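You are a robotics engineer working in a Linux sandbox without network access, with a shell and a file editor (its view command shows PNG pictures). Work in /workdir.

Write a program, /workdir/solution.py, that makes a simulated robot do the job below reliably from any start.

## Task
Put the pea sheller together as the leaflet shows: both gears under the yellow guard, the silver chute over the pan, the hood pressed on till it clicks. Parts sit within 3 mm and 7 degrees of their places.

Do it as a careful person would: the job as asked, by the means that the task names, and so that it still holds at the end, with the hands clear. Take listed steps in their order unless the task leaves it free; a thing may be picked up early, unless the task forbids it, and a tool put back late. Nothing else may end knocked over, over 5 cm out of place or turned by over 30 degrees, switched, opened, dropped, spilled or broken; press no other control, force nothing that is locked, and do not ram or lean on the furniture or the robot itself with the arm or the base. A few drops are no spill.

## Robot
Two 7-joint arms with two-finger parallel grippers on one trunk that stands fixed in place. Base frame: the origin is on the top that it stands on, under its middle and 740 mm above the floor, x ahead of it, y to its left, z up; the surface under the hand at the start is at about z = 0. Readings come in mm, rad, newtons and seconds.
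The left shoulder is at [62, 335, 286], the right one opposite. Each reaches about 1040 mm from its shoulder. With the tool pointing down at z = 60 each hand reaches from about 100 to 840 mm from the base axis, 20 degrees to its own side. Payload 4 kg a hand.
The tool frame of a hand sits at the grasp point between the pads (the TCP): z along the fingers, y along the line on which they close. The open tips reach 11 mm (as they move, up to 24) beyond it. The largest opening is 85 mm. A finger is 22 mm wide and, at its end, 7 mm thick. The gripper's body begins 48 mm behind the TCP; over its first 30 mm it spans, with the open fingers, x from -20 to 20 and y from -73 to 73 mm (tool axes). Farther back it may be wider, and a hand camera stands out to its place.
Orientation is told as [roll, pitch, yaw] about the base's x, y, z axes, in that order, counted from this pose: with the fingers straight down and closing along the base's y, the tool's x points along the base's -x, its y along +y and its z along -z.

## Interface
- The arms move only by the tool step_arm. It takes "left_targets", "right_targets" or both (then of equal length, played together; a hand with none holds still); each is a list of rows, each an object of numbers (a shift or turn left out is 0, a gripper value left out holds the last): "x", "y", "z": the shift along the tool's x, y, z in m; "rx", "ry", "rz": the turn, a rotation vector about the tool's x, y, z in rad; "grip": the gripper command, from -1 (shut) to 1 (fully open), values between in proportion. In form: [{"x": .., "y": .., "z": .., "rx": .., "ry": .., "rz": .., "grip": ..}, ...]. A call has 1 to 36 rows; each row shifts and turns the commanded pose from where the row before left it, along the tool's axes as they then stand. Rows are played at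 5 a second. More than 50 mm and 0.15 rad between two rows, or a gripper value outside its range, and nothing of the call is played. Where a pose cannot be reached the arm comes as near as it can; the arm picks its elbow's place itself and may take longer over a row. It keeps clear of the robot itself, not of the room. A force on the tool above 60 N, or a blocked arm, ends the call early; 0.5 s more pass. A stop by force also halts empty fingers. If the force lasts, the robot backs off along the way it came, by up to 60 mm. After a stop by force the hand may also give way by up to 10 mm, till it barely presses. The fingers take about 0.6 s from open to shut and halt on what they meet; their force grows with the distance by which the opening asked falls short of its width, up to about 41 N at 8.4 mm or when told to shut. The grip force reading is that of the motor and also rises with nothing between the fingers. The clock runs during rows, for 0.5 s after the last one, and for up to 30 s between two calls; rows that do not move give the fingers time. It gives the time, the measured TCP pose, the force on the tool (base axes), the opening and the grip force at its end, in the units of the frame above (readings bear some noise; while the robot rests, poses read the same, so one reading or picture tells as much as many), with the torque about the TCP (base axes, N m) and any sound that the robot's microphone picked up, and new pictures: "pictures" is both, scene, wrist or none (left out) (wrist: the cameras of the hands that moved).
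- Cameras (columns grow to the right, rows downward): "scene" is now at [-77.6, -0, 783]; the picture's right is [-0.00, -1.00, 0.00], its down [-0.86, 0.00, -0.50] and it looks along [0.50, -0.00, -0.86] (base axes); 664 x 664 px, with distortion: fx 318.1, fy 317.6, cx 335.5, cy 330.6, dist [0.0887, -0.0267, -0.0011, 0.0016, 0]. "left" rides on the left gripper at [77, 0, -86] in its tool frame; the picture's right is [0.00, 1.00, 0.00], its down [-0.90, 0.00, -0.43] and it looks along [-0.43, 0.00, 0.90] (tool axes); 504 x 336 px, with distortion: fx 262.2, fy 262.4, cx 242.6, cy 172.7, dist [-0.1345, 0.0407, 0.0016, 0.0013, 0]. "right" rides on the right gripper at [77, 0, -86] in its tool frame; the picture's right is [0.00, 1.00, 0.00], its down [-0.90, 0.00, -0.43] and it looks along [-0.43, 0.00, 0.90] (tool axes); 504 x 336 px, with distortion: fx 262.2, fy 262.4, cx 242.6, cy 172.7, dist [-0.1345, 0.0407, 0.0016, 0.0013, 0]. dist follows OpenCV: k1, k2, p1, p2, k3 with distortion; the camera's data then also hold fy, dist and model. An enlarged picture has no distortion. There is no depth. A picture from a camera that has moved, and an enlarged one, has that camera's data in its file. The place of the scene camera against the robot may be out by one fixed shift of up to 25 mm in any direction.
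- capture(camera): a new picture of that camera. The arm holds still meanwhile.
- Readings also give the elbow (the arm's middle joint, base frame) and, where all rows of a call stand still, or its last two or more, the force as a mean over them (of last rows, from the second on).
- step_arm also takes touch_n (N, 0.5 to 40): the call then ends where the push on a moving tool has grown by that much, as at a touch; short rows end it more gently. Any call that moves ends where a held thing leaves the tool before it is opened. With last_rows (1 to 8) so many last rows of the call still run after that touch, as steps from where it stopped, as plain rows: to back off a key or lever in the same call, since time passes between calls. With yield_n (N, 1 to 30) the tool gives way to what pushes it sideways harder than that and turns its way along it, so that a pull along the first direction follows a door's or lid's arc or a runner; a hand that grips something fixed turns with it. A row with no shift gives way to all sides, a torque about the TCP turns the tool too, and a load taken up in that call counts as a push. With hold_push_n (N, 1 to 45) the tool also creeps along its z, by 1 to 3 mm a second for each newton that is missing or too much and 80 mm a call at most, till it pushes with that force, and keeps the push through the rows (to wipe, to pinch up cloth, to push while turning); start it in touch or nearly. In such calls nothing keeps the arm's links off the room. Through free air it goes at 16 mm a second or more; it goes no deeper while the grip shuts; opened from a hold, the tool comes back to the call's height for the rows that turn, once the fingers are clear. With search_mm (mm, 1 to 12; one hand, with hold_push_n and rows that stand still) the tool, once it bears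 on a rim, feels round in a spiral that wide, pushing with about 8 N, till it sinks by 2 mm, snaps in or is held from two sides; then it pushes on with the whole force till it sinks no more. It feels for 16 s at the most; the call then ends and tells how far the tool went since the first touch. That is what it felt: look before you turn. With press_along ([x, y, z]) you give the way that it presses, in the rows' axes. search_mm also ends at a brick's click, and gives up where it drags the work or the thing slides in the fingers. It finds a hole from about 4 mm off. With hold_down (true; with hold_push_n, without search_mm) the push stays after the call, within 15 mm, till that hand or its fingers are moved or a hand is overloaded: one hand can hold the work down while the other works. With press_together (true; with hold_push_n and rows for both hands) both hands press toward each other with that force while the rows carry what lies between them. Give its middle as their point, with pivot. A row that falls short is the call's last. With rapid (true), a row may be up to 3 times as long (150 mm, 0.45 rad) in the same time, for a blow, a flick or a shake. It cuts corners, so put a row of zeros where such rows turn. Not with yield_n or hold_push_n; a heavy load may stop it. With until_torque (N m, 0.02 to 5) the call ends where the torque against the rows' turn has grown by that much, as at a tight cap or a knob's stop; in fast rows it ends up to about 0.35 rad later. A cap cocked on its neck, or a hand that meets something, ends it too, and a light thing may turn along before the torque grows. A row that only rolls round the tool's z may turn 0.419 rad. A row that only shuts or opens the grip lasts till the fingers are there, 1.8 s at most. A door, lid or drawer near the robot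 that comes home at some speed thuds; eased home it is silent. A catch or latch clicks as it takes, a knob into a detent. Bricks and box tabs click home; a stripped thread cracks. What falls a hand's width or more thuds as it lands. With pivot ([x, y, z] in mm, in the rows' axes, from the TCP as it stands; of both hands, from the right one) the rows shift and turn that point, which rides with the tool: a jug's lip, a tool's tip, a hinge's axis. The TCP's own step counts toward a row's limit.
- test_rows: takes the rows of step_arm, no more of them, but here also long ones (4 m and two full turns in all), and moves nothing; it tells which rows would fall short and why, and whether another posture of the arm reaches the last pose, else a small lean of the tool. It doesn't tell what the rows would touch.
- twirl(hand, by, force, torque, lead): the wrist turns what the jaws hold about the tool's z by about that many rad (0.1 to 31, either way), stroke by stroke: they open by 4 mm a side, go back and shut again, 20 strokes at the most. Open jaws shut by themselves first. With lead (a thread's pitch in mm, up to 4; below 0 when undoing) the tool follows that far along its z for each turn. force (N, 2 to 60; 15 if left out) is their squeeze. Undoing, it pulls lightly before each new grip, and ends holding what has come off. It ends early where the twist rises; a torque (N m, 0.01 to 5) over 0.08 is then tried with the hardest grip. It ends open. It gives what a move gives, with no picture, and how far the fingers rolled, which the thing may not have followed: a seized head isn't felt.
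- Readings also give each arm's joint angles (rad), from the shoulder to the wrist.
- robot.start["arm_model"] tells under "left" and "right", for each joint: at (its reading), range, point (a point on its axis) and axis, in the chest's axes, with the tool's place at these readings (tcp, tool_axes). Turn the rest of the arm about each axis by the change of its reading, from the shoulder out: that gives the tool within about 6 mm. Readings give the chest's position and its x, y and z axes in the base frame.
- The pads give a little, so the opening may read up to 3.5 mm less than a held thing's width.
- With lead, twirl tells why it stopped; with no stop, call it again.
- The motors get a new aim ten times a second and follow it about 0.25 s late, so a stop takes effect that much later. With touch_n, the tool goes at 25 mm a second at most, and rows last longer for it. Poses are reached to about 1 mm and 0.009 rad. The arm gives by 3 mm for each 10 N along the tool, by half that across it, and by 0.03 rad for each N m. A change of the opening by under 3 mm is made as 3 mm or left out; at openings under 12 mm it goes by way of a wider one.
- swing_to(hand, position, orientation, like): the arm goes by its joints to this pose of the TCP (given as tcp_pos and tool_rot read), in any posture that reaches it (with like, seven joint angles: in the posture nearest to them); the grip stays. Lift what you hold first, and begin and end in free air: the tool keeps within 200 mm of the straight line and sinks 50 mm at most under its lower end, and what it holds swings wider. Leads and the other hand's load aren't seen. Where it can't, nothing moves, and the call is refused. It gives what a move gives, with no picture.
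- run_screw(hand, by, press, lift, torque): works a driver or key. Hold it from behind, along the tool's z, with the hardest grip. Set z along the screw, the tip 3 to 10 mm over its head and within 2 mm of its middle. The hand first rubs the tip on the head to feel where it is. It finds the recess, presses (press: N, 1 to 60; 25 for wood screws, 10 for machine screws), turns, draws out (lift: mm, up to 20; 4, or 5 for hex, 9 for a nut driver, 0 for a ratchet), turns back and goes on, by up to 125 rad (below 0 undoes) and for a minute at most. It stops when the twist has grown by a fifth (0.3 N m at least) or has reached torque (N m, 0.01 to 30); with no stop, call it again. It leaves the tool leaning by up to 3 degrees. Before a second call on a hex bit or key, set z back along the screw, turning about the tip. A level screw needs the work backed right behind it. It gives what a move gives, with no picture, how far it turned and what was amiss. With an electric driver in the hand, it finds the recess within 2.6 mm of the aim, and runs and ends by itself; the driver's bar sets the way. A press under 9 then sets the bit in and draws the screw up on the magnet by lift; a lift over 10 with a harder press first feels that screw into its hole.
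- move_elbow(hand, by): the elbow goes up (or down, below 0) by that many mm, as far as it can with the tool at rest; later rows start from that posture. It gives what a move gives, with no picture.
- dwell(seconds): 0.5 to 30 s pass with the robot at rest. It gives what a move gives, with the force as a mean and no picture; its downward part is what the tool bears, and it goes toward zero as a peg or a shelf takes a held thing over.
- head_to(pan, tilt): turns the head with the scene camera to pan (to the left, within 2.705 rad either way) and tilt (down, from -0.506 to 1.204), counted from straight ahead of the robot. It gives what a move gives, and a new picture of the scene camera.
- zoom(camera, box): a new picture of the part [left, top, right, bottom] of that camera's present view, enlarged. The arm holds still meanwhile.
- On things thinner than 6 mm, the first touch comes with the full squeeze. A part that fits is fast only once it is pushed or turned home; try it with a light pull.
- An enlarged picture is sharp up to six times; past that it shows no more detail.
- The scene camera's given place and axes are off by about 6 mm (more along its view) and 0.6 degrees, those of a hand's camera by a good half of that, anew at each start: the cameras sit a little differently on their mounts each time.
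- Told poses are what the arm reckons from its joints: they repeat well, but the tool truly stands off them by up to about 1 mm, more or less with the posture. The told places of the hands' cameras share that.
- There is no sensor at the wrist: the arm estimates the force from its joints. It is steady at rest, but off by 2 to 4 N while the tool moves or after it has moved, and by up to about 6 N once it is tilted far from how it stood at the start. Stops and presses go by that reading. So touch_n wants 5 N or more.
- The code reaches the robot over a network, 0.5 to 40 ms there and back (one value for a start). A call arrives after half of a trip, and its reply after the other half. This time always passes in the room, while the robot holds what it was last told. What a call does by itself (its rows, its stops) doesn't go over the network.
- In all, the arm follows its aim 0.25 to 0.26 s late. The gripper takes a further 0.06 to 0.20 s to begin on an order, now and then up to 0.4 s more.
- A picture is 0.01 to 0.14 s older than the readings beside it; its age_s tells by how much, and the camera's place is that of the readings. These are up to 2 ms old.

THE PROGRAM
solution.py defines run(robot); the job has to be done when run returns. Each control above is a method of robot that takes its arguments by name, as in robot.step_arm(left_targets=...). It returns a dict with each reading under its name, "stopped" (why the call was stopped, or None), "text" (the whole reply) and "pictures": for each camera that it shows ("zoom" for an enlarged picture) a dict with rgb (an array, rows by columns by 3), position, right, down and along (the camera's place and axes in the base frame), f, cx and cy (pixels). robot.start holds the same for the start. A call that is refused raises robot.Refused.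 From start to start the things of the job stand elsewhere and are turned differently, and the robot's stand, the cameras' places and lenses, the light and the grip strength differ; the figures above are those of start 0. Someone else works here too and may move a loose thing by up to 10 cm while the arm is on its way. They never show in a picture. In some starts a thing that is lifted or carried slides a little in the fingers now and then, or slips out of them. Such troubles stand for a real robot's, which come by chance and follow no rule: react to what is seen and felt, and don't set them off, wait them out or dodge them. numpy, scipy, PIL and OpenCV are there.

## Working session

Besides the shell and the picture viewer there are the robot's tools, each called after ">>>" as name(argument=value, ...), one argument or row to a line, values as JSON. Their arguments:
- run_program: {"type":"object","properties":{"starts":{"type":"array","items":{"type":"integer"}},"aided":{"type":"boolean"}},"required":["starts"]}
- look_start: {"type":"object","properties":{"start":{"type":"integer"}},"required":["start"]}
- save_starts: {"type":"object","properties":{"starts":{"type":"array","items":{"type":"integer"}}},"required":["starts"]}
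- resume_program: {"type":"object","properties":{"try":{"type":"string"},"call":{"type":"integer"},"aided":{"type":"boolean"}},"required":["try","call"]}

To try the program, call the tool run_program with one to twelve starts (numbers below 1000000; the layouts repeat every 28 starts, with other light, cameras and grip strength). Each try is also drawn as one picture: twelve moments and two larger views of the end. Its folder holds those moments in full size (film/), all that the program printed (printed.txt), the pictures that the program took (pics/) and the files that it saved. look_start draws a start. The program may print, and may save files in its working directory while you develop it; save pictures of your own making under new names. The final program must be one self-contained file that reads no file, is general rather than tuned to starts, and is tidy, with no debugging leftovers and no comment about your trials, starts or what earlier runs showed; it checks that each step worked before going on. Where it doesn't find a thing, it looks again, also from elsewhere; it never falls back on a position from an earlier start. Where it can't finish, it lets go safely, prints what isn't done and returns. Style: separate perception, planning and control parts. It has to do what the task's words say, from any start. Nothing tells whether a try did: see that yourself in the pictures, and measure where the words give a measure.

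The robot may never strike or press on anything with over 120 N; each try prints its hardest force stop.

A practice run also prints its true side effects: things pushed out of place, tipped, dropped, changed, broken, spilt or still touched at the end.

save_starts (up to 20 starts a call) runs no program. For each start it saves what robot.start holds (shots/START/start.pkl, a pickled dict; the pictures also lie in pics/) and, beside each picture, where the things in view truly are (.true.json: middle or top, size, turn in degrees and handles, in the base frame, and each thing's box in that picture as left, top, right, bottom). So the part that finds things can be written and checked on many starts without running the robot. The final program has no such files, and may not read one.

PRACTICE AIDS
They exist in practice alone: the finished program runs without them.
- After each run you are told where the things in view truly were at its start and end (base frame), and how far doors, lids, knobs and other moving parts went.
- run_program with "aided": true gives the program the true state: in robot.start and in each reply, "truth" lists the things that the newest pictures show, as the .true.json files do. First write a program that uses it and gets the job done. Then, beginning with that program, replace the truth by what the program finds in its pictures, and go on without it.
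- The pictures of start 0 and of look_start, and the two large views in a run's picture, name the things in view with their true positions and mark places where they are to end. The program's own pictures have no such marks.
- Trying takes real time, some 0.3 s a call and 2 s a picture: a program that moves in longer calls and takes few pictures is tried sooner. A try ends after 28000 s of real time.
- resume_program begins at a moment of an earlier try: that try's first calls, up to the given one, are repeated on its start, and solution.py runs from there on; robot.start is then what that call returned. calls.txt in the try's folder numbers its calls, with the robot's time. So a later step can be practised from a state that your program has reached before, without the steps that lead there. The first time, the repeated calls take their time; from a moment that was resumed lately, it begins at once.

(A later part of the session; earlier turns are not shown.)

```bash
cd /workdir; wc -l src/*.py; diff -r /tmp/src_031 src | head -300
```

```text
    17 src/00_head.py
   255 src/10_geometry.py
   291 src/20_kit.py
   700 src/30_perception.py
   755 src/40_planning.py
   235 src/50_control.py
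   616 src/60_job.py
  2869 total
diff -r /tmp/src_031/40_planning.py src/40_planning.py
230a231,241
> @dataclass(eq=False)
> class Drag:
>     """How to draw a thing that no grasp fits into the open, with the shut fingertips on its top."""
>     arm: object
>     thing: Thing
>     path: list              # from where the hand is to where it looks at the thing
>     tool: np.ndarray        # the hand's pose just above the thing
>     stroke: np.ndarray
>     opening = 0.0
> 
> 
384a396
> FINGER_GAP = 7.0        # how far above a thing the fingertips stop before they feel for it
679a692,746
>         return None
> 
>     def freedom(self, thing, shift):
>         """How many of a sample of its grasps would have room if a thing were shifted so."""
>         lying, thing.pose = thing.pose, shifted(thing.pose, shift)
>         count = sum(bool(self.opening_for(*pick[1:])) for pick in thinned(np.array(list(self.picks([thing]))), 150))
>         thing.pose = lying
>         return count
> 
>     def strokes(self, thing):
>         """The shifts by which a thing can slide over the table or the board to a freer place, the best first."""
>         bench, centre = self.bench, thing.centre
>         points = apply(thing.pose, feelers(thing.shape, 150)) + 1.5 * Z
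>         others = bench.bodies(thing) + [Body(HEAD_POST, np.eye(4))] + [arm.foot for arm in self.arms]
> 
>         def passable(shift):
>             footing = ringed([centre + shift], 8)
>             return (all(body.clearance(points + shift) > min(2, body.clearance(points) - .5) for body in others)
>                     and bench.within_table(np.array(footing)).min() > min(0, bench.within_table(centre[None])[0] - 9)
>                     and (not bench.on_board(centre) or bench.on_board(np.c_[footing, np.zeros(4)]).all()))
>         ways = [bench.frame.pose[:3, :3] @ turn(Z * k * np.pi / 8) @ X for k in range(16)]
>         slides = [list(itertools.takewhile(passable, np.outer(np.arange(5, 105, 5), way))) for way in ways]
>         gains = [(self.freedom(thing, slide[-1]), slide[-1]) for slide in slides if len(slide) > 1]
>         least = self.freedom(thing, 0) if points[:, 2].min() < BOARD_TOP + 6 else np.inf
>         return [shift for count, shift in sorted(gains, key=lambda gain: -gain[0]) if count > least]
> 
>     def fingerings(self, thing, stroke):
>         """Poses that hold the shut fingertips over a thing, a little behind its middle; the most upright first."""
>         skin, spot = apply(thing.pose, thing.shape.skin), thing.centre - 4 * unit(stroke)
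>         spot[2] = np.max(skin[np.linalg.norm((skin - spot)[:, :2], axis=1) < 12, 2], initial=0) + FINGER_GAP
>         tips = draw_hand(0).verts[draw_hand(0).verts[:, 2] > 0]
>         for lean, bearing, roll in itertools.product((.05, .3, .55, .75, .92), range(12), range(4)):
>             axes = self.bench.frame.pose[:3, :3] @ turn(Z * bearing * np.pi / 6) @ turn(X * lean) @ TOOL_DOWN
>             axes = axes @ turn(Z * roll * np.pi / 2)
>             heights = tips @ axes[2]
>             yield pose(spot - axes @ tips[heights < heights.min() + 1.5].mean(0), axes)
> 
>     def dragging(self, things):
>         """A way to drag the first of these things, or None."""
>         thing = things[0]
>         for stroke in self.strokes(thing)[:4]:
>             options = itertools.product(self.fingerings(thing, stroke), self.arms)
>             for tool, arm in sorted(options, key=lambda o: gap_between(o[1].tool, backed(o[0], LOOK_BACK)) > 30):
>                 others, low = self.obstacles(arm, thing), shifted(tool, -Z * (FINGER_GAP + 2))
>                 course = [backed(tool, LOOK_BACK), tool, low, shifted(low, stroke), shifted(tool, stroke),
>                           backed(shifted(tool, stroke), LOOK_BACK)]
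>                 passed = (at for a, b in zip(course[1:], course[2:]) for at in between(a, b, 20))
>                 if (self.strain(arm, low) == np.inf or self.hand_clearance(tool, 0, [thing]) < 2
>                         or any(self.hand_clearance(at, 0, others + [arm.foot]) < 2 for at in passed)
>                         or not self.can_hold(arm, low, others)):
>                     continue
>                 for path, joints in self.routes(arm, arm.joints, arm.tool, course[0], others + [thing], 0):
>                     if (self.trace(arm, joints, course, others, 0, margin=1) is not None
>                             and self.confirm(arm, path + course[1:])):
>                         return Drag(arm, thing, path, tool, stroke)
diff -r /tmp/src_031/60_job.py src/60_job.py
383c383,384
<         """Stand ready to take a step's part or, if it can't be come at, to take a neighbour out of its way."""
---
>         """Stand ready to take a step's part or, if it can't be come at, to take a neighbour out of its way or to
>         drag it into the open."""
386,397c387,411
<         transfer = self.approach(plan, things)
<         if not transfer:
<             self.scout.inspect(things[0])
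<             transfer = self.approach(plan, things)
<         if not transfer:
<             neighbours = [other for other in self.bench.loose if other is not things[0] and other.kind in PARTS
<                           and np.linalg.norm(other.centre - things[0].centre) < ELBOW_ROOM + other.shape.radius / 2]
<             transfer = self.approach(functools.partial(self.planner.clearing, things[0]), neighbours)
<         if not transfer:
<             self.scout.doubt(self.busy_arm(), things[0])
<             raise Setback(f'there is no way to take the {step.kind.name}')
<         return transfer
---
>         thing, move = things[0], self.approach(plan, things)
>         if move:
>             return move
>         self.scout.inspect(thing)
>         neighbours = [other for other in self.bench.loose if other is not thing and other.kind in PARTS
>                       and np.linalg.norm(other.centre - thing.centre) < ELBOW_ROOM + other.shape.radius / 2]
>         remedies = [(functools.partial(self.planner.clearing, thing), neighbours), (self.planner.dragging, [thing])]
>         for plan, things in [(plan, things), *(remedies[::-1] if thing.astray else remedies)]:
>             move = self.approach(plan, things)
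>             if move:
>                 return move
>         self.scout.doubt(self.busy_arm(), thing)
>         raise Setback(f'there is no way to take the {step.kind.name}')
> 
>     def drag(self, move):
>         """Bear on a thing with the fingertips, and draw it along."""
>         arm = move.arm
>         self.mover.follow(arm, [move.tool], 15)
>         if not self.rig.feel(arm, shifted(move.tool, -Z * (FINGER_GAP + 8)), 2, 7):
>             self.rig.play(arm, [shifted(arm.tool, -2.5 * Z)])
>             self.rig.feel(arm, shifted(arm.aim, move.stroke), 5, 18)
>             move.thing.pose = shifted(move.thing.pose, (arm.tool - move.tool)[:3, 3] * (1, 1, 0))
>         raised = shifted(arm.tool, Z * (move.tool - arm.tool)[2, 3])
>         self.mover.follow(arm, [raised, backed(raised, LOOK_BACK)], 15)
>         self.scout.look_closely(arm, move.thing)
503a518,520
>         if isinstance(transfer, Drag):
>             self.drag(transfer)
>             return False
```

```bash
cd /workdir; cat dev/build.sh; cat dev/t43.py; cat dev/t44.py
```

```text
# build.sh [debug [RESUME [LAST]]]
cd /workdir; cat src/*.py > solution.py
if [ -n "$1" ]; then printf "\nRESUME = ${2:-None}\nLAST = ${3:-None}\nDROPS = ${DROPS:-0}\n" >> solution.py; cat dev/debug.py >> solution.py; fi
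python -c "import ast;ast.parse(open('/workdir/solution.py').read())" && wc -l solution.py
"""blocks dropped inside the frame: can the mock job get them out?"""
from mock import *
out=[]
def setup(seed):
    rng=np.random.default_rng(seed); out.clear(); lib.print=lambda *a:out.append(' '.join(map(str,a)))
    n=[0,7,1,20,5,13,9,21][seed%8]; rob=Mock(n,real_state(n)[1]); j=Job(rob); install(j,rob,n,False); j.prepare(); b=j.bench
    i=[1,2,4,5,7,8,2][seed%7]; step=STEPS[i]
    for s in STEPS[:i]: b.take(b.known(s.kind)[0]); b.fill(s)
    t=b.known(step.kind)[0]; b.take(t); F=b.frame.pose; inpan=seed%5==4
    for _ in range(2000):
        k=rng.integers(len(t.kind.downs)); c=(rng.uniform(-30,30),rng.uniform(-105,-30) if inpan else rng.uniform(-12,45))
        at=F@shifted(t.kind.resting(t.kind.downs[k],*c,rng.random()*6.3),Z*(19.6 if inpan else 17.5)); pts=apply(at,feelers(t.shape,600))
        if all(o.clearance(pts)>0.1 for o in b.bodies()): break
    b.add(t.kind,at,True); b.missing=lambda k:0
    feel=j.rig.feel; drag=j.drag
    def d2(m):
        j.log.append(f"DRAG {m.arm.name[0]}{np.degrees(lean_of(m.tool)):.0f} {(F[:3,:3].T@m.stroke)[:2].round()}"); first=[1]
        def f2(arm,goal,*a):
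            if first: first.pop(); feel(arm,shifted(m.tool,-7*Z),*a); return False
            return feel(arm,goal,*a)
        j.rig.feel=f2; drag(m); j.rig.feel=feel
    j.drag=d2; j.scout.hunt=lambda *a:None; lib.locate=lambda v,s,g,*a:Sighting(g[0],1,1)
    for x in b.known(step.kind)[:-1]: x.kind=Kind('x',x.shape,downs=(-Z,))
    return j,step,n,i,k,c,inpan
if __name__=='__main__':
  for seed in eval(sys.argv[1]):
    j,step,n,i,k,c,inpan=setup(seed); t1=time.process_time()
    try: j.persist(6,j.attempt,step); ok='ok  '
    except Stuck as e: ok='FAIL'
    print(seed,ok,'L',n,step.kind.name[:6],i,f'd{k}',np.round(c),'pan'*inpan,' | '.join(j.log),f'{time.process_time()-t1:.0f}s',out[0][9:60] if out else '',flush=True)
from t43 import *
import collections
for seed in eval(sys.argv[1]):
    j,step,n,i,k,c,inpan=setup(seed); P=j.planner; b=j.bench; t=b.known(step.kind)[0]; F=b.frame.pose
    for a in j.arms: j.mover.park(a)
    fr=P.freedom; got=[]
    P.freedom=lambda t,s:(got.append(((F[:3,:3].T@(s*np.ones(3)))[:2].round().tolist(),fr(t,s))),got[-1][1])[1]
    S=P.strokes(t); print(seed,step.kind.name,k,c,'yaw',round(np.degrees(yaw_of(inverse(F)@t.pose))),got)
    for stroke in S[:2]:
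        C=collections.Counter(); best=[]
        for tool in P.fingerings(t,stroke):
            others=b.bodies(t); low=shifted(tool,-Z*9)
            cl=[P.hand_clearance(x,0,others) for x in (tool,low,shifted(low,stroke/2),shifted(low,stroke),backed(tool,45))]
            L=inverse(F)@tool
            best.append((round(min(cl),1),round(np.degrees(lean_of(tool))),L[:3,2].round(1).tolist(),L[:3,0].round(1).tolist(),np.round(cl,0).tolist(),[P.can_hold(a,low,P.obstacles(a,t)) for a in j.arms]))
        for x in sorted(best,reverse=True)[:2]: print('      ',x)
```

```bash
cd /workdir; cat src/40_planning.py | sed -n 1,400p
```

```text
# =============================================================================================
# Planning: the arms' geometry, grasps and routes
# =============================================================================================

HANDS = ('left', 'right')
TOOL_DOWN = np.diag([-1., 1., -1.])
LIMB_RADIUS = 48.0


@functools.cache
def draw_limb(length):
    angles = np.arange(8) * np.pi / 4
    return Shape([Prism(2, np.c_[np.cos(angles), np.sin(angles)] * (LIMB_RADIUS + 3), -40, length + 40)], 40)


class Chain:
    """The joints of one arm, from the robot's own model of it."""

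    def __init__(self, model, chest):
        self.zero, self.limits = np.array(model['at']), np.array(model['range'])
        self.points, self.axes = apply(chest, model['point']), unit(np.array(model['axis']) @ chest[:3, :3].T)
        self.tool = chest @ pose(model['tcp'], Rotation.from_matrix(np.transpose(model['tool_axes'])).as_matrix())
        self.cross = np.array([np.cross(np.eye(3), axis) for axis in self.axes])
        self.shoulder = np.r_[self.points[0, :2], self.points[1, 2]]
        self.side = np.sign(self.shoulder[1])
        self.wrist = apply(inverse(self.tool), self.points[5])
        self.span = np.linalg.norm(np.diff(self.points[[1, 3, 5]], axis=0), axis=1).sum()
        self._postures = {}

    def forward(self, joints):
        """The tool's pose, and a point and the direction of each joint's axis."""
        angles = (joints - self.zero)[:, None, None]
        links = np.tile(np.eye(4), (7, 1, 1))
        links[:, :3, :3] += np.sin(angles) * self.cross + (1 - np.cos(angles)) * self.cross @ self.cross
        links[:, :3, 3] = self.points - np.einsum('nij,nj->ni', links[:, :3, :3], self.points)
        for k in range(1, 7):
            links[k] = links[k - 1] @ links[k]
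        points = np.einsum('nij,nj->ni', links[:, :3, :3], self.points) + links[:, :3, 3]
        return links[6] @ self.tool, points, np.einsum('nij,nj->ni', links[:, :3, :3], self.axes)

    def follow(self, joints, goal):
        """The joints after a short move to a pose, made with the least motion as the robot makes it;
        None if the pose is out of reach that way."""
        for _ in range(25):
            tool, points, axes = self.forward(joints)
            error = np.r_[(goal[:3, 3] - tool[:3, 3]) / 1000, cv2.Rodrigues(goal[:3, :3] @ tool[:3, :3].T)[0][:, 0]]
            if np.abs(error).max() < 5e-4:
                return joints
            jacobian = np.vstack([np.cross(axes, tool[:3, 3] - points).T / 1000, axes.T])
            for _ in range(2):
                step = jacobian.T @ np.linalg.solve(jacobian @ jacobian.T + 2e-5 * np.eye(6), error)
                stopped = np.where(step > 0, joints >= self.limits[:, 1], joints <= self.limits[:, 0])
                if not stopped.any():
                    break
                jacobian[:, stopped] = 0
            joints = np.clip(joints + step * min(1, .12 / np.abs(step).max()), *self.limits.T)
        return None

    def bearing(self, point):
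        """The angle from straight ahead at which a point lies from the shoulder, toward the other arm."""
        return -self.side * np.arctan2(*(point - self.shoulder)[1::-1])

    def posture(self, tool):
        """Joints, elbow up, that hold the hand at about a pose, however it is rolled; None if there are none."""
        key = (*np.round(tool[:3, 3] / 15), *np.round(tool[:3, 2] * 12))
        if key not in self._postures:
            plain = np.array([self.bearing(apply(tool, self.wrist)), .6, 0, 1.5, 0, 1, 0])
            axes = self.forward(plain)[0][:3, :3]
            goal = pose(tool[:3, 3], rotation_between(axes[:, 2], tool[:3, 2]) @ axes)
            self._postures[key] = self.follow(plain, goal)
        return self._postures[key]

    def roll_after(self, joints, spin, goal):
        """About where the last joint stands once the hand has gone to a goal, spinning so far about the upright."""
        swing = self.bearing(apply(goal, self.wrist)) - self.bearing(self.skeleton(joints)[3])
        return joints[6] - swing - self.side * spin

    def slack(self, joints):
        """How far the joint that is nearest to its end still is from it."""
        return np.min(np.abs(joints[:, None] - self.limits))

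    def skeleton(self, joints):
        """Foot, shoulder, elbow, wrist and the back of the hand."""
        tool, points, _ = self.forward(joints)
        return np.array([self.shoulder * (1, 1, 0), self.shoulder, points[3], points[5], apply(tool, -180 * Z)])

    def bodies(self, joints, width, blur):
        """The whole arm with its hand."""
        bones = self.skeleton(joints)
        limbs = [Body(draw_limb(round(np.linalg.norm(b - a), -1)), pose(a, rotation_between(Z, unit(b - a))), blur)
                 for a, b in zip(bones, bones[1:])]
        return limbs + [Body(draw_hand(round(width)), self.forward(joints)[0], blur)]


def footprint(body):
    """The corners of the patch of table that a body covers."""
    corners = apply(body.pose, body.shape.verts)[:, :2]
    return list(corners[ConvexHull(corners).vertices])


def ringed(points, radius):
    return [point[:2] + radius * way[:2] for point in points for way in (X, -X, Y, -Y)]


def depth_within(sides, points):
    """How far the points lie inside a convex outline on the table."""
    return -np.max(points[:, :2] @ sides[:, :2].T + sides[:, 2], axis=1)


class Bench:
    """What is known of the table and of the things on it."""

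    def __init__(self, arms):
        self.frame = None
        self.loose, self.seated = [], []
        self.ground = []        # the corners of the frame and of the places from which parts were taken
        self.taken = []         # those parts, as they lay, and wherever else they were to be laid
        self._feet = [arm.chain.shoulder[:2] for arm in arms] + [np.array([-30, 0])]
        self._air = [point for arm in arms for point in (*arm.chain.skeleton(arm.joints)[:, :2],
                                                         *ringed(arm.chain.skeleton(arm.ready), 20))]
        self._outlines = {}

    def outlines(self):
        """The outline of what is known to be table, and that of the space which is known to be free of walls."""
        key = (len(self.ground), *self.loose)
        if key not in self._outlines:
            used = self.ground + [corner for thing in self.loose if thing.kind is not LEAFLET
                                  for corner in footprint(thing)]
            table = self._feet + used + [leaflet.centre[:2] for leaflet in self.known(LEAFLET)]
            air = self._air + ringed(used, 50) + ringed(table, 20)
            self._outlines = {key: (ConvexHull(table).equations, ConvexHull(air).equations)}
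        return self._outlines[key]

    def within_table(self, points):
        return depth_within(self.outlines()[0], points)

    def overhang(self, points):
        return -depth_within(self.outlines()[1], points).min()

    def bodies(self, but=None):
        return [body for body in (self.frame, *self.loose, *self.seated) if body not in (None, but)]

    def add(self, kind, at, astray=False):
        self.loose.append(Thing(kind.shape, at, kind=kind, astray=astray))

    def take(self, thing):
        self.loose.remove(thing)
        self.taken.append(thing)
        self.ground += footprint(thing)

    def known(self, kind):
        return [thing for thing in self.loose if thing.kind is kind]

    def missing(self, kind):
        return kind.count - sum(thing.kind is kind for thing in self.loose + self.seated)

    def lost(self):
        """The kinds of which one is missing that a hand may have had."""
        return [kind for kind in PARTS if self.missing(kind) and any(thing.kind is kind for thing in self.taken)]

    def seat(self, step):
        return self.frame.pose @ pose(step.seat)

    def sitter(self, step):
        """The thing in a step's seat, or None."""
        return next((thing for thing in self.seated if gap_between(thing.pose, self.seat(step)) < 1), None)

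    def holds(self, step, at, slack=2.8):
        """Whether a step's part counts as seated at a pose. A roller may have rolled any way."""
        off, middle = inverse(self.seat(step)) @ at, step.kind.shape.middle
        if step.kind in (CRANK, PLAIN):
            askew = np.arccos(np.clip(off[0, 0], -1, 1))
        else:
            askew = min(angle_between(off, twin) for twin in step.kind.twins)
        return askew < .1 and np.linalg.norm(apply(off, middle) - middle) < slack

    def fill(self, step):
        self.seated.append(Thing(step.kind.shape, self.seat(step), kind=step.kind))

    def unseat(self, step, at):
        self.seated.remove(self.sitter(step))
        self.add(step.kind, at, astray=True)

    def on_board(self, points):
        local, board = apply(inverse(self.frame.pose), points), FRAME.shape
        return np.all((local[..., :2] > board.lo[:2]) & (local[..., :2] < board.hi[:2]), axis=-1)


@dataclass(eq=False)
class Grasp:
    pinch: Pinch
    closing: np.ndarray     # the tool's pose in the part's axes as the jaws begin to close
    held: np.ndarray        # the same once the part has turned square with the pads
    cost: float


@dataclass(eq=False)
class Laying:
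    """A way to lay a held part down."""
    down: np.ndarray        # the side on which it comes to rest
    rest: np.ndarray        # its pose then
    release: np.ndarray     # its pose when it is let go, from which it may tip over into the other
    cost: float

    def moved(self, by):
        return replace(self, rest=by @ self.rest, release=by @ self.release)


@dataclass(eq=False)
class Load:
    kind: Kind
    grip: np.ndarray        # the part's pose in the tool's axes
    width: float


@dataclass(eq=False)
class Transfer:
    """How to bring a thing to its seat or, where that can't be done at once, to a better place on the table."""
    arm: object
    thing: Thing
    grasp: Grasp
    opening: float
    path: list              # from where the hand is to where it looks at the thing
    lift: list              # the shifts by which it is raised from where it lies
    target: np.ndarray      # its pose when it is let go
    laying: Laying          # None if that is in its seat


@dataclass(eq=False)
class Drag:
    """How to draw a thing that no grasp fits into the open, with the shut fingertips on its top."""
    arm: object
    thing: Thing
    path: list              # from where the hand is to where it looks at the thing
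    tool: np.ndarray        # the hand's pose just above the thing
    stroke: np.ndarray
    opening = 0.0


def lean_of(tool):
    return np.arccos(np.clip(-tool[2, 2], -1, 1))


def awkwardness(lean):
    """A cost for a hand that leans; from an eighth of a turn on, the arm can do so in few places."""
    return 1.2 * abs(lean) + 12 * max(0, abs(lean) - .75) ** 2


def height_of(tool, width):
    """How high above the table the hand's lowest point is."""
    return tool[2, 3] + np.min(draw_hand(round(width)).verts @ tool[2, :3])


def manner_of(grasp):
    """How the hand is turned against the part, roughly."""
    return tuple(np.round(grasp.closing[:3, :3], 1).flat)


def either_way(amounts):
    return dict.fromkeys(sign * amount for amount in amounts for sign in SIDES)


def bites(kind, pinch, held):
    """Whether the hand fits round a part, and both pads get enough of it."""
    if Body(kind.shape, inverse(held)).clearance(feelers(draw_hand(round(pinch.width + 8)), 400)) < 0:
        return False
    x, y, z = apply(inverse(held), kind.shape.skin).T
    covered = (np.abs(x) < 11) & (z < tip_reach(pinch.width) - .5)
    least = 18 / (2 * kind.shape.step) ** 2
    return all(np.sum(covered & (side * y > pinch.width / 2 - 2)) > least for side in SIDES)


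def underside(thing):
    """The direction in a thing's own axes that points down: the nearest on which it can rest, unless it is tilted."""
    down, actual = thing.kind.down_of(thing.pose)[0], -thing.pose[2, :3]
    return tuple(down if down @ actual > .97 else unit(np.round(actual, 1)))


@functools.cache
def grasps_of(kind, down):
    """All grasps of a part that lies with that side down, the easiest first."""
    down, grasps = np.array(down), []
    floor = np.max(kind.shape.verts @ down)
    for pinch in kind.pinches:
        cant = abs(pinch.axis @ down)
        if cant > .85:
            continue
        point = np.array(pinch.point, float)
        sink = unit(down - pinch.axis * (pinch.axis @ down))
        depths = list(dict.fromkeys(min(depth, floor - point @ down - 3.2) for depth in pinch.depths))
        for side, tilt, depth, slide in itertools.product(SIDES, np.radians(np.arange(-66, 67, 11)), depths,
                                                          either_way(pinch.slides)):
            across = side * pinch.axis
            ahead = np.cross(across, sink)
            along = sink * np.cos(tilt) + ahead * np.sin(tilt)
            tips = sink * (depth - 11 * abs(np.sin(tilt))) + ahead * (slide + 7 * np.sin(tilt))
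            tips = point + (along * depth if pinch.radial else tips)
            held = pose(tips - along * tip_reach(pinch.width), np.c_[np.cross(across, along), across, along])
            cost = pinch.cost + 2 * cant + awkwardness(tilt) + .35 * depths.index(depth) + .3 * np.sqrt(abs(slide))
            if height_of(kind.resting(down, 0, 0, 0) @ held, pinch.width) > 1.5 and bites(kind, pinch, held):
                grasps += [Grasp(pinch, turned_about(held, point, down * skew), held, cost + 3 * abs(skew))
                           for skew in either_way(pinch.skews)]
    return sorted(grasps, key=lambda grasp: grasp.cost)


def layings(kind, held, width, most_fall):
    """The ways to lay down a part that is held so, with its middle over the origin. Where the hand would have to
    lean far the part may be let go tilted, and where the hand can't get low enough it falls a little."""
    for down, rest in kind.rests:
        lean, way = lean_of(rest @ held), unit((rest @ held)[:3, 2] * (1, 1, 0))
        releases = [rest]
        if .8 < lean < 2 and len(kind.downs) > 2:
            edge, limit = kind.tipping(rest, way)
            releases.append(turned_about(rest, edge, np.cross(Z, way) * np.clip(limit - .35, 0, lean - .5)))
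        for release in releases:
            tool, tilt = release @ held, angle_between(rest, release)
            fall = max(0, 2 - height_of(tool, width))
            if lean_of(tool) < 1.2 and fall < most_fall:
                cost = awkwardness(lean_of(tool)) + 2 * abs(tool[2, 1]) + 2.5 * tilt + .3 * fall
                yield Laying(down, rest, shifted(release, Z * fall), cost - 8 * kind.readiness(down))


@functools.cache
def layings_after(kind, down, grasp):
    """The ways to lay a part down again after a grasp: if it lay level, with the same side down or a readier one."""
    tilted, readiness = np.max(np.array(kind.downs) @ down) < .99, kind.readiness(np.array(down))
    return [laying for laying in layings(kind, grasp.held, grasp.pinch.width, 3.5)
            if tilted or laying.down @ down > .99 or kind.readiness(laying.down) > readiness + .3]


@functools.cache
def handiest(kind, down):
    """The few grasps, each with the hand turned differently, that best help a part on."""
    moves = sorted(((grasp.cost + laying.cost, grasp) for grasp in grasps_of(kind, down)
                    for laying in layings_after(kind, down, grasp)), key=lambda move: move[0])
    best = {}
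    for cost, grasp in moves:
        if cost < moves[0][0] + 1:
            best.setdefault(manner_of(grasp), grasp)
    return list(best.values())[:4]


def spin_between(a, b):
    """The turn about the upright that takes one pose nearest to the other."""
    change = b[:3, :3] @ a[:3, :3].T
    return np.arctan2(change[1, 0] - change[0, 1], change[0, 0] + change[1, 1])


def backed(tool, distance):
    return tool @ pose(-distance * Z)


def between(start, goal, longest, widest=.14, fewest=1):
    """Poses along the straight way to the goal, no more than so far and so wide apart."""
    count = int(np.ceil(max(fewest, gap_between(start, goal) / longest, angle_between(start, goal) / widest)))
    return [part_way(start, goal, share) for share in np.arange(1, count + 1) / count]


def paced(chain, joints, start, goal, longest):
    """Poses along the straight way to the goal, and the joints at its end. They are close enough together for the
    wrist to do its own rolling; where it has to hurry, the robot helps by swinging the elbow."""
    poses, fastest = between(start, goal, longest), 0
    for tool in poses:
        after = chain.follow(joints, tool)
        if after is not None:
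            joints, fastest = after, max(fastest, abs(after[6] - joints[6]))
    return between(start, goal, longest, fewest=len(poses) * max(1, fastest / .17)), joints


def crossing(corners, start, goal, spin):
    """Waypoints along a line through the corners, on which the tool spins about the upright as it tilts."""
    tilt = rotvec_of(start[:3, :3].T @ turn(-Z * spin) @ goal[:3, :3])
    lengths = np.cumsum(np.r_[0, np.linalg.norm(np.diff(corners, axis=0), axis=1) + 1])
    knots = lengths / lengths[-1]
    count = max(1, int(np.ceil((abs(spin) + np.linalg.norm(tilt)) / .8)))
    return [pose([np.interp(share, knots, column) for column in np.transpose(corners)],
                 turn(Z * spin * share) @ start[:3, :3] @ turn(tilt * share))
            for share in np.unique(np.round(np.r_[knots, np.arange(count) / count], 3))]


@functools.cache
def feelers(shape, most):
    """Points that stand for a shape in tests for collisions."""
    return np.vstack([shape.verts, thinned(shape.points, most), thinned(shape.skin, most)])


def hand_points(width, load, most):
    points = feelers(draw_hand(round(width)), most)
    return np.vstack([points, apply(load.grip, feelers(load.kind.shape, most))]) if load else points


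LOOK_BACK = 90.0        # how far short of a grasp the hand stops to look
ELBOW_ROOM = 130.0      # from how far off a neighbour may be in the way of a grasp
FINGER_GAP = 7.0        # how far above a thing the fingertips stop before they feel for it
HOVER = 14.0            # how far above the mouth of its seat a part is looked at


class Planner:
```

```bash
cd /workdir; cat src/40_planning.py | sed -n 400,755p
```

```text
class Planner:
    """Finds grasps and routes that keep clear of all that is known. 'confirm' asks the robot about a path."""

    def __init__(self, arms, bench, confirm):
        self.arms, self.bench, self.confirm = arms, bench, confirm
        self.leeway = 3         # how far a limb may stand out of the space that is known to be free of walls

    def obstacles(self, arm, but=None, parked=True):
        """All that an arm has to keep clear of, with the other arm parked or where it now is."""
        other, = (other for other in self.arms if other is not arm)
        return self.bench.bodies(but) + (other.parked if parked else other.bodies()) + [Body(HEAD_POST, np.eye(4))]

    @staticmethod
    def hand_clearance(tool, width, obstacles, load=None, most=1500):
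        points = apply(tool, hand_points(width, load, most))
        lo, hi = points.min(0), points.max(0)
        return min([lo[2], 20.0] + [body.clearance(points) for body in obstacles if body.near(lo - 20, hi + 20)])

    def limbs_clear(self, arm, joints, obstacles):
        bones = arm.chain.skeleton(joints)[1:]
        balls = np.vstack([np.linspace(a, b, 8) for a, b in zip(bones, bones[1:])])[2:]
        lo, hi = balls.min(0) - 80, balls.max(0) + 80
        overhang = self.bench.overhang(bones)
        inside = overhang < self.leeway or overhang < self.bench.overhang(arm.chain.skeleton(arm.joints)[1:]) + 2
        return inside and lo[2] > -15 and all(body.clearance(balls, LIMB_RADIUS) > 8
                                              for body in obstacles if body.near(lo, hi))

    def can_hold(self, arm, tool, obstacles):
        """Whether the arm, elbow up, has room to hold its hand at a pose."""
        joints = arm.chain.posture(tool)
        return joints is not None and self.limbs_clear(arm, joints, obstacles)

    def trace(self, arm, joints, waypoints, obstacles, width=None, load=None, margin=0.0):
        """The joints after a path, or None if it is out of reach or blocked. Without a width the hand isn't tested."""
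        for start, goal in zip(waypoints, waypoints[1:]):
            for tool in between(start, goal, 30, .15):
                slack, joints = arm.chain.slack(joints), arm.chain.follow(joints, tool)
                if joints is None or arm.chain.slack(joints) < .03 < slack:
                    return None
                if not self.limbs_clear(arm, joints, obstacles):
                    return None
                if width is not None and self.hand_clearance(tool, width, obstacles + [arm.foot], load, 150) < margin:
                    return None
        return joints

    def routes(self, arm, joints, start, goal, obstacles, width, load=None):
        """Ways through free air, each with the joints at its end: up, across and down, the lowest first."""
        if gap_between(start, goal) < 45 and angle_between(start, goal) < .5:
            end = self.trace(arm, joints, [start, goal], obstacles, width, None, 1)
            if end is not None:
                yield [goal], end
        hang = max(-np.min(hand_points(width, load, 150) @ tool[2, :3]) for tool in (start, goal))
        spin = spin_between(start, goal)
        spins = sorted((spin, spin - np.copysign(2 * np.pi, spin)),
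                       key=lambda turning: abs(arm.chain.roll_after(joints, turning, goal)) // 2.8 + abs(turning) / 7)
        for turning, detour, height in itertools.product(spins, (False, True), (105, 172, 290, 45)):
            if abs(arm.chain.roll_after(joints, turning, goal)) > 3.9:
                continue
            up, over = (shifted(tool, Z * max(0, height + hang - tool[2, 3])) for tool in (start, goal))
            hub = np.r_[350, .3 * arm.chain.shoulder[1], max(up[2, 3], over[2, 3])]
            across = crossing([up[:3, 3]] + [hub] * detour + [over[:3, 3]], start, goal, turning)
            end = self.trace(arm, joints, [start, up], obstacles)
            if end is not None:
                end = self.trace(arm, end, across, obstacles, width, load, 15)
            if end is not None:
                end = self.trace(arm, end, [over, goal], obstacles, width, load, 2)
            if end is not None and np.all(np.abs(end[::2]) < arm.chain.limits[::2, 1] - .15):
                yield across + [goal], end

    def route(self, arm, goal):
        """A way from where the hand is to a pose, or None."""
        obstacles = self.obstacles(arm, parked=False)
        for path, _ in self.routes(arm, arm.joints, arm.tool, goal, obstacles, arm.width, arm.load):
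            if self.confirm(arm, path):
                return path
        return None

    def way_back(self, arm):
        """A way to the porch that begins by going back along the hand's trail, raised clear of things; or None."""
        obstacles, path, joints = self.obstacles(arm, parked=False), [arm.tool], arm.joints
        for past in arm.trail[::-1][:20]:
            for raised in (shifted(past, Z * rise) for rise in (0, 30, 70, 130)):
                end = self.trace(arm, joints, [path[-1], raised], obstacles, arm.width, arm.load, 8)
                if end is not None:
                    path, joints = path + [raised], end
                    for onward, _ in self.routes(arm, joints, raised, arm.porch, obstacles, arm.width, arm.load):
                        if self.confirm(arm, path[1:] + onward):
                            return path[1:] + onward
                    break
        return None

    def way_out(self, arm):
        """A straight way to where the joints can swing freely back to their usual posture, or None."""
        obstacles = self.obstacles(arm, parked=False)
        for rise, share in itertools.product((220, 140, 70, 0), (0, .3)):
            up = shifted(arm.tool, Z * rise)
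            path = [up, shifted(up, (arm.home - up)[:3, 3] * share)]
            joints = self.trace(arm, arm.joints, [arm.tool] + path, obstacles)
            if joints is not None and self.confirm(arm, path) and all(
                    self.limbs_clear(arm, posture, obstacles)
                    and self.hand_clearance(arm.chain.forward(posture)[0], arm.width, obstacles, arm.load, 150) > 15
                    for posture in np.linspace(joints, arm.ready, 25)):
                return path
        return None

    def way_home(self, arm):
        """A way to where the joints can swing home that takes no more leeway than it must, or None."""
        usual, path = self.leeway, None
        for self.leeway in (usual, 12, 30, 70):
            path = path or self.route(arm, arm.porch) or self.way_out(arm) or self.way_back(arm)
        self.leeway = usual
        return path

    @staticmethod
    def strain(arm, tool):
        """A cost for a pose that rises toward the ends of the arm's reach."""
        reach = np.linalg.norm(apply(tool, arm.chain.wrist) - arm.chain.shoulder)
        if not 258 < reach < arm.chain.span - 8:
            return np.inf
        return reach / 1500 + max(0, 310 - reach) / 100 + max(0, reach - arm.chain.span + 50) / 40

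    def opening_for(self, arm, thing, grasp):
        """How wide to open for a grasp, or None if there is no room for it."""
        obstacles = self.obstacles(arm, thing)
        tool, width = thing.pose @ grasp.closing, grasp.pinch.width
        if not self.can_hold(arm, tool, obstacles):
            return None
        obstacles.append(arm.foot)
        askew = angle_between(grasp.closing, grasp.held)
        if self.hand_clearance(tool, width, obstacles) < 1.5:
            return None
        if askew > .05:
            squared = apply(tool @ inverse(grasp.held), feelers(thing.shape, 150))
            if min(body.clearance(squared) for body in obstacles) < 2:
                return None
        for spare, margin in ((22, 2.5), (14, 2.5), (8, 1.5)):
            opening = min(85, width + spare + 40 * askew)
            ways = (tool, backed(tool, 25), backed(tool, 55), shifted(tool, 30 * Z), shifted(tool, 70 * Z))
            if (self.hand_clearance(tool, opening, [thing]) > 1.5
                    and all(self.hand_clearance(at, opening, obstacles) > margin for at in ways)):
                return opening
        return None

    def picks(self, things):
        """All grasps of these things that are within reach, with their costs."""
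        for thing in things:
            thing.pose = thing.kind.down_of(thing.pose)[1]
            for grasp, arm in itertools.product(grasps_of(thing.kind, underside(thing)), self.arms):
                tool = thing.pose @ grasp.closing
                cost = grasp.cost + self.strain(arm, tool) + .08 * abs(spin_between(arm.tool, tool))
                if cost < np.inf:
                    at_hand = gap_between(arm.tool, backed(tool, LOOK_BACK)) < 30
                    yield cost - .4 * at_hand, arm, thing, grasp

    def seat_poses(self, step):
        return [self.bench.seat(step) @ way for way in step.turns]

    def can_seat(self, arm, step, target, held, width, margin=1.9):
        """Whether the hand has room to set a part at its seat and to let go of it."""
        tool = shifted(target @ held, Z * step.drop)
        obstacles = [self.bench.frame, *self.bench.seated]
        return (self.strain(arm, tool) < np.inf
                and all(self.hand_clearance(shifted(tool, Z * up), width + spare, obstacles) > margin
                        for up, spare in ((0, 0), (0, 8), (12, 8), (30, 8))))

    def lift(self, tool, load, obstacles):
        """Shifts that raise a load clear: straight up or, from under an overhang, sideways first; or None."""
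        def clearance(shift):
            return self.hand_clearance(shifted(tool, shift), load.width, obstacles, load, 300)
        least = min(1, clearance(5 * Z)) - 1
        for reach, angle in [(0, 0), *itertools.product((15, 35), np.arange(8) * np.pi / 4)]:
            aside = turn(Z * angle) @ (reach, 0, 5)
            if all(clearance(aside + Z * rise) > least + reach / 15 for rise in (0, 20, 40, 65, 90)):
                return [5 * Z, aside] * bool(reach) + [aside + 20 * Z]
        return None

    def carry(self, arm, thing, grasp, opening, target, hover, laying=None):
        """A transfer by this grasp, if the arm can make all of it."""
        tool, load = thing.pose @ grasp.closing, Load(thing.kind, inverse(grasp.held), grasp.pinch.width)
        end, others = target @ grasp.held, self.obstacles(arm, thing)
        lift = self.can_hold(arm, end, others) and self.lift(tool, load, others)
        if not lift:
            return None
        look, lifted, above = backed(tool, LOOK_BACK), shifted(tool, lift[-1]), shifted(end, Z * hover)
        approaches = self.routes(arm, arm.joints, arm.tool, look, others + [thing], opening)
        for path, joints in itertools.islice(approaches, 2):
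            joints = self.trace(arm, joints, [look, tool, lifted], others)
            if joints is None:
                continue
            for onward, last in itertools.islice(self.routes(arm, joints, lifted, above, others, load.width, load), 2):
                if (self.trace(arm, last, [above, end], others) is not None
                        and self.confirm(arm, path + [tool] + onward + [end])):
                    return Transfer(arm, thing, grasp, opening, path, lift, target, laying)
        return None

    def first_of(self, options, attempt):
        """What 'attempt' makes of the cheapest option that has room at both ends. An option is a cost, an arm, a
        thing, a grasp and an aim; after one has failed, those that only hold the part a little differently are left."""
        opening_for, failed = functools.cache(self.opening_for), set()
        for _, arm, thing, grasp, aim in sorted(options, key=lambda option: option[0]):
            manner = (arm, thing, id(getattr(aim, 'rest', aim)), manner_of(grasp))
            opening = manner not in failed and opening_for(arm, thing, grasp)
            transfer = opening and attempt(arm, thing, grasp, opening, aim)
            if transfer:
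                return transfer
            if opening and transfer is None:
                failed.add(manner)
        return None

    def direct(self, step, picks):
        """A transfer straight into the frame."""
        def attempt(arm, thing, grasp, opening, target):
            return (self.can_seat(arm, step, target, grasp.held, grasp.pinch.width)
                    and self.carry(arm, thing, grasp, opening, target, step.mouth + HOVER - step.seat[2]))
        options = []
        for (cost, arm, thing, grasp), target in itertools.product(picks, self.seat_poses(step)):
            tool = target @ grasp.held
            if lean_of(tool) < step.lean:
                cost += lean_of(tool) + self.strain(arm, tool) + .08 * abs(spin_between(thing.pose @ grasp.held, tool))
                options += [(cost, arm, thing, grasp, target)] * int(cost < np.inf)
        return self.first_of(options, attempt)

    def can_take(self, kind, down, at, obstacles):
        """Whether a part that lies at a pose has plenty of room for one of its handiest grasps."""
        tools = [(at @ grasp.held, min(85, grasp.pinch.width + 30)) for grasp in handiest(kind, tuple(down))]
        return any(self.hand_clearance(shifted(tool, 6 * Z), width, obstacles, most=150) > 7
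                   and any(self.strain(arm, tool) < .6 and self.can_hold(arm, tool, [self.bench.frame])
                           for arm in self.arms) for tool, width in tools)

    def spots(self, arm, load, laying, near, but=None, away_from=None):
        """That way to lay a load down, moved to each free place on the table where the hand can do so and the part
        can be taken again, unlike any where it has lain before. The roomy places come first."""
        kind, held, width = load.kind, inverse(load.grip), min(85, load.width + 20)
        grid = np.stack(np.meshgrid(np.arange(140, 720, 35), np.arange(-600, 500, 35)), axis=-1).reshape(-1, 2)
        reach = np.min([np.linalg.norm(grid - other.chain.shoulder[:2], axis=1) for other in self.arms], axis=0)
        grid = grid[(self.bench.within_table(grid) > 15) & (reach > 270) & (reach < 650)]
        if away_from:
            grid = grid[np.linalg.norm(grid - away_from.centre[:2], axis=1) > ELBOW_ROOM + kind.shape.radius]
        others = self.obstacles(arm, but)
        obstacles = others + [arm.foot]
        former = [thing.pose for thing in self.bench.taken + [but] if thing and thing.kind is kind]
        for room, (x, y) in itertools.product((18, 6), grid[np.argsort(np.linalg.norm(grid - near[:2, 3], axis=1))]):
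            if min(body.clearance(np.array([(x, y, 10.)]), 18) for body in obstacles) < room:
                continue
            spots = [laying.moved(planar(x, y, yaw)) for yaw in np.arange(12) * np.pi / 6]
            for spot in sorted(spots, key=lambda spot: angle_between(spot.release @ held, near)):
                points, tool = apply(spot.rest, feelers(kind.shape, 150)), spot.release @ held
                if (self.strain(arm, tool) < .6 and self.bench.within_table(points).min() > room - 18
                        and all(gap_between(spot.rest, at) > 60 or angle_between(spot.rest, at) > .7 for at in former)
                        and self.can_hold(arm, tool, others)
                        and min(body.clearance(points) for body in obstacles) > room
                        and self.hand_clearance(backed(tool, 30), width, obstacles, most=150) > room / 2
                        and self.hand_clearance(shifted(tool, 4 * Z), width, obstacles, most=150) > 3
                        and self.can_take(kind, spot.down, spot.rest, obstacles)):
                    yield spot

    def indirect(self, picks, away_from=None):
        """A transfer to a place on the table from which the part is easier to take, turned upright if it isn't."""
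        def attempt(arm, thing, grasp, opening, laying):
            load = Load(thing.kind, inverse(grasp.held), grasp.pinch.width)
            spots = self.spots(arm, load, laying, thing.pose @ grasp.closing, thing, away_from)
            transfers = (self.carry(arm, thing, grasp, opening, spot.release, 25, spot)
                         for spot in itertools.islice(spots, 0, 12, 3))
            return next(filter(None, transfers), None)
        options = []
        for thing, group in itertools.groupby(picks, lambda pick: pick[2]):
            down = underside(thing)
            options += [(cost + laying.cost, arm, thing, grasp, laying) for cost, arm, _, grasp in group
                        for laying in layings_after(thing.kind, down, grasp)]
        return self.first_of(options, attempt)

    def way_down(self, arm):
        """A way for a hand to lay down what it holds, or None."""
        load = arm.load
        ways = layings(load.kind, inverse(load.grip), load.width, 20)
        for laying in sorted(ways, key=lambda laying: laying.cost):
            for spot in itertools.islice(self.spots(arm, load, laying, arm.tool), 0, 60, 3):
                if self.route(arm, shifted(spot.release @ inverse(load.grip), 25 * Z)):
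                    return spot
        return None

    def transfer(self, step, things):
        picks = list(self.picks(things))
        return self.direct(step, picks) or self.indirect(picks)

    def clearing(self, thing, neighbours):
        """A transfer that takes one of these neighbours away from a thing that is hemmed in, the nearest first."""
        points = apply(thing.pose, feelers(thing.shape, 150))
        for other in sorted(neighbours, key=lambda other: np.linalg.norm(points - other.centre, axis=1).min()):
            transfer = self.indirect(self.picks([other]), thing)
            if transfer:
                return transfer
        return None

    def freedom(self, thing, shift):
        """How many of a sample of its grasps would have room if a thing were shifted so."""
        lying, thing.pose = thing.pose, shifted(thing.pose, shift)
        count = sum(bool(self.opening_for(*pick[1:])) for pick in thinned(np.array(list(self.picks([thing]))), 150))
        thing.pose = lying
        return count

    def strokes(self, thing):
        """The shifts by which a thing can slide over the table or the board to a freer place, the best first."""
        bench, centre = self.bench, thing.centre
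        points = apply(thing.pose, feelers(thing.shape, 150)) + 1.5 * Z
        others = bench.bodies(thing) + [Body(HEAD_POST, np.eye(4))] + [arm.foot for arm in self.arms]

        def passable(shift):
            footing = ringed([centre + shift], 8)
            return (all(body.clearance(points + shift) > min(2, body.clearance(points) - .5) for body in others)
                    and bench.within_table(np.array(footing)).min() > min(0, bench.within_table(centre[None])[0] - 9)
                    and (not bench.on_board(centre) or bench.on_board(np.c_[footing, np.zeros(4)]).all()))
        ways = [bench.frame.pose[:3, :3] @ turn(Z * k * np.pi / 8) @ X for k in range(16)]
        slides = [list(itertools.takewhile(passable, np.outer(np.arange(5, 105, 5), way))) for way in ways]
        gains = [(self.freedom(thing, slide[-1]), slide[-1]) for slide in slides if len(slide) > 1]
        least = self.freedom(thing, 0) if points[:, 2].min() < BOARD_TOP + 6 else np.inf
        return [shift for count, shift in sorted(gains, key=lambda gain: -gain[0]) if count > least]

    def fingerings(self, thing, stroke):
        """Poses that hold the shut fingertips over a thing, a little behind its middle; the most upright first."""
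        skin, spot = apply(thing.pose, thing.shape.skin), thing.centre - 4 * unit(stroke)
        spot[2] = np.max(skin[np.linalg.norm((skin - spot)[:, :2], axis=1) < 12, 2], initial=0) + FINGER_GAP
        tips = draw_hand(0).verts[draw_hand(0).verts[:, 2] > 0]
        for lean, bearing, roll in itertools.product((.05, .3, .55, .75, .92), range(12), range(4)):
            axes = self.bench.frame.pose[:3, :3] @ turn(Z * bearing * np.pi / 6) @ turn(X * lean) @ TOOL_DOWN
            axes = axes @ turn(Z * roll * np.pi / 2)
            heights = tips @ axes[2]
            yield pose(spot - axes @ tips[heights < heights.min() + 1.5].mean(0), axes)

    def dragging(self, things):
        """A way to drag the first of these things, or None."""
        thing = things[0]
        for stroke in self.strokes(thing)[:4]:
            options = itertools.product(self.fingerings(thing, stroke), self.arms)
            for tool, arm in sorted(options, key=lambda o: gap_between(o[1].tool, backed(o[0], LOOK_BACK)) > 30):
                others, low = self.obstacles(arm, thing), shifted(tool, -Z * (FINGER_GAP + 2))
                course = [backed(tool, LOOK_BACK), tool, low, shifted(low, stroke), shifted(tool, stroke),
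                          backed(shifted(tool, stroke), LOOK_BACK)]
                passed = (at for a, b in zip(course[1:], course[2:]) for at in between(a, b, 20))
                if (self.strain(arm, low) == np.inf or self.hand_clearance(tool, 0, [thing]) < 2
                        or any(self.hand_clearance(at, 0, others + [arm.foot]) < 2 for at in passed)
                        or not self.can_hold(arm, low, others)):
                    continue
                for path, joints in self.routes(arm, arm.joints, arm.tool, course[0], others + [thing], 0):
                    if (self.trace(arm, joints, course, others, 0, margin=1) is not None
                            and self.confirm(arm, path + course[1:])):
                        return Drag(arm, thing, path, tool, stroke)
        return None

    @staticmethod
    def lookouts(arm, target, distance, bearings):
        """Poses from which the hand's camera looks at a point, turned by these angles from its shoulder's line."""
        toward = np.arctan2(*(target - arm.chain.shoulder)[1::-1])
        for bearing, tilt in bearings:
            tool = pose(rotation=turn(Z * (toward + bearing * arm.chain.side)) @ TOOL_DOWN @ turn(Y * tilt))
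            yield shifted(tool, target - apply(tool @ arm.mount, distance * Z))
```

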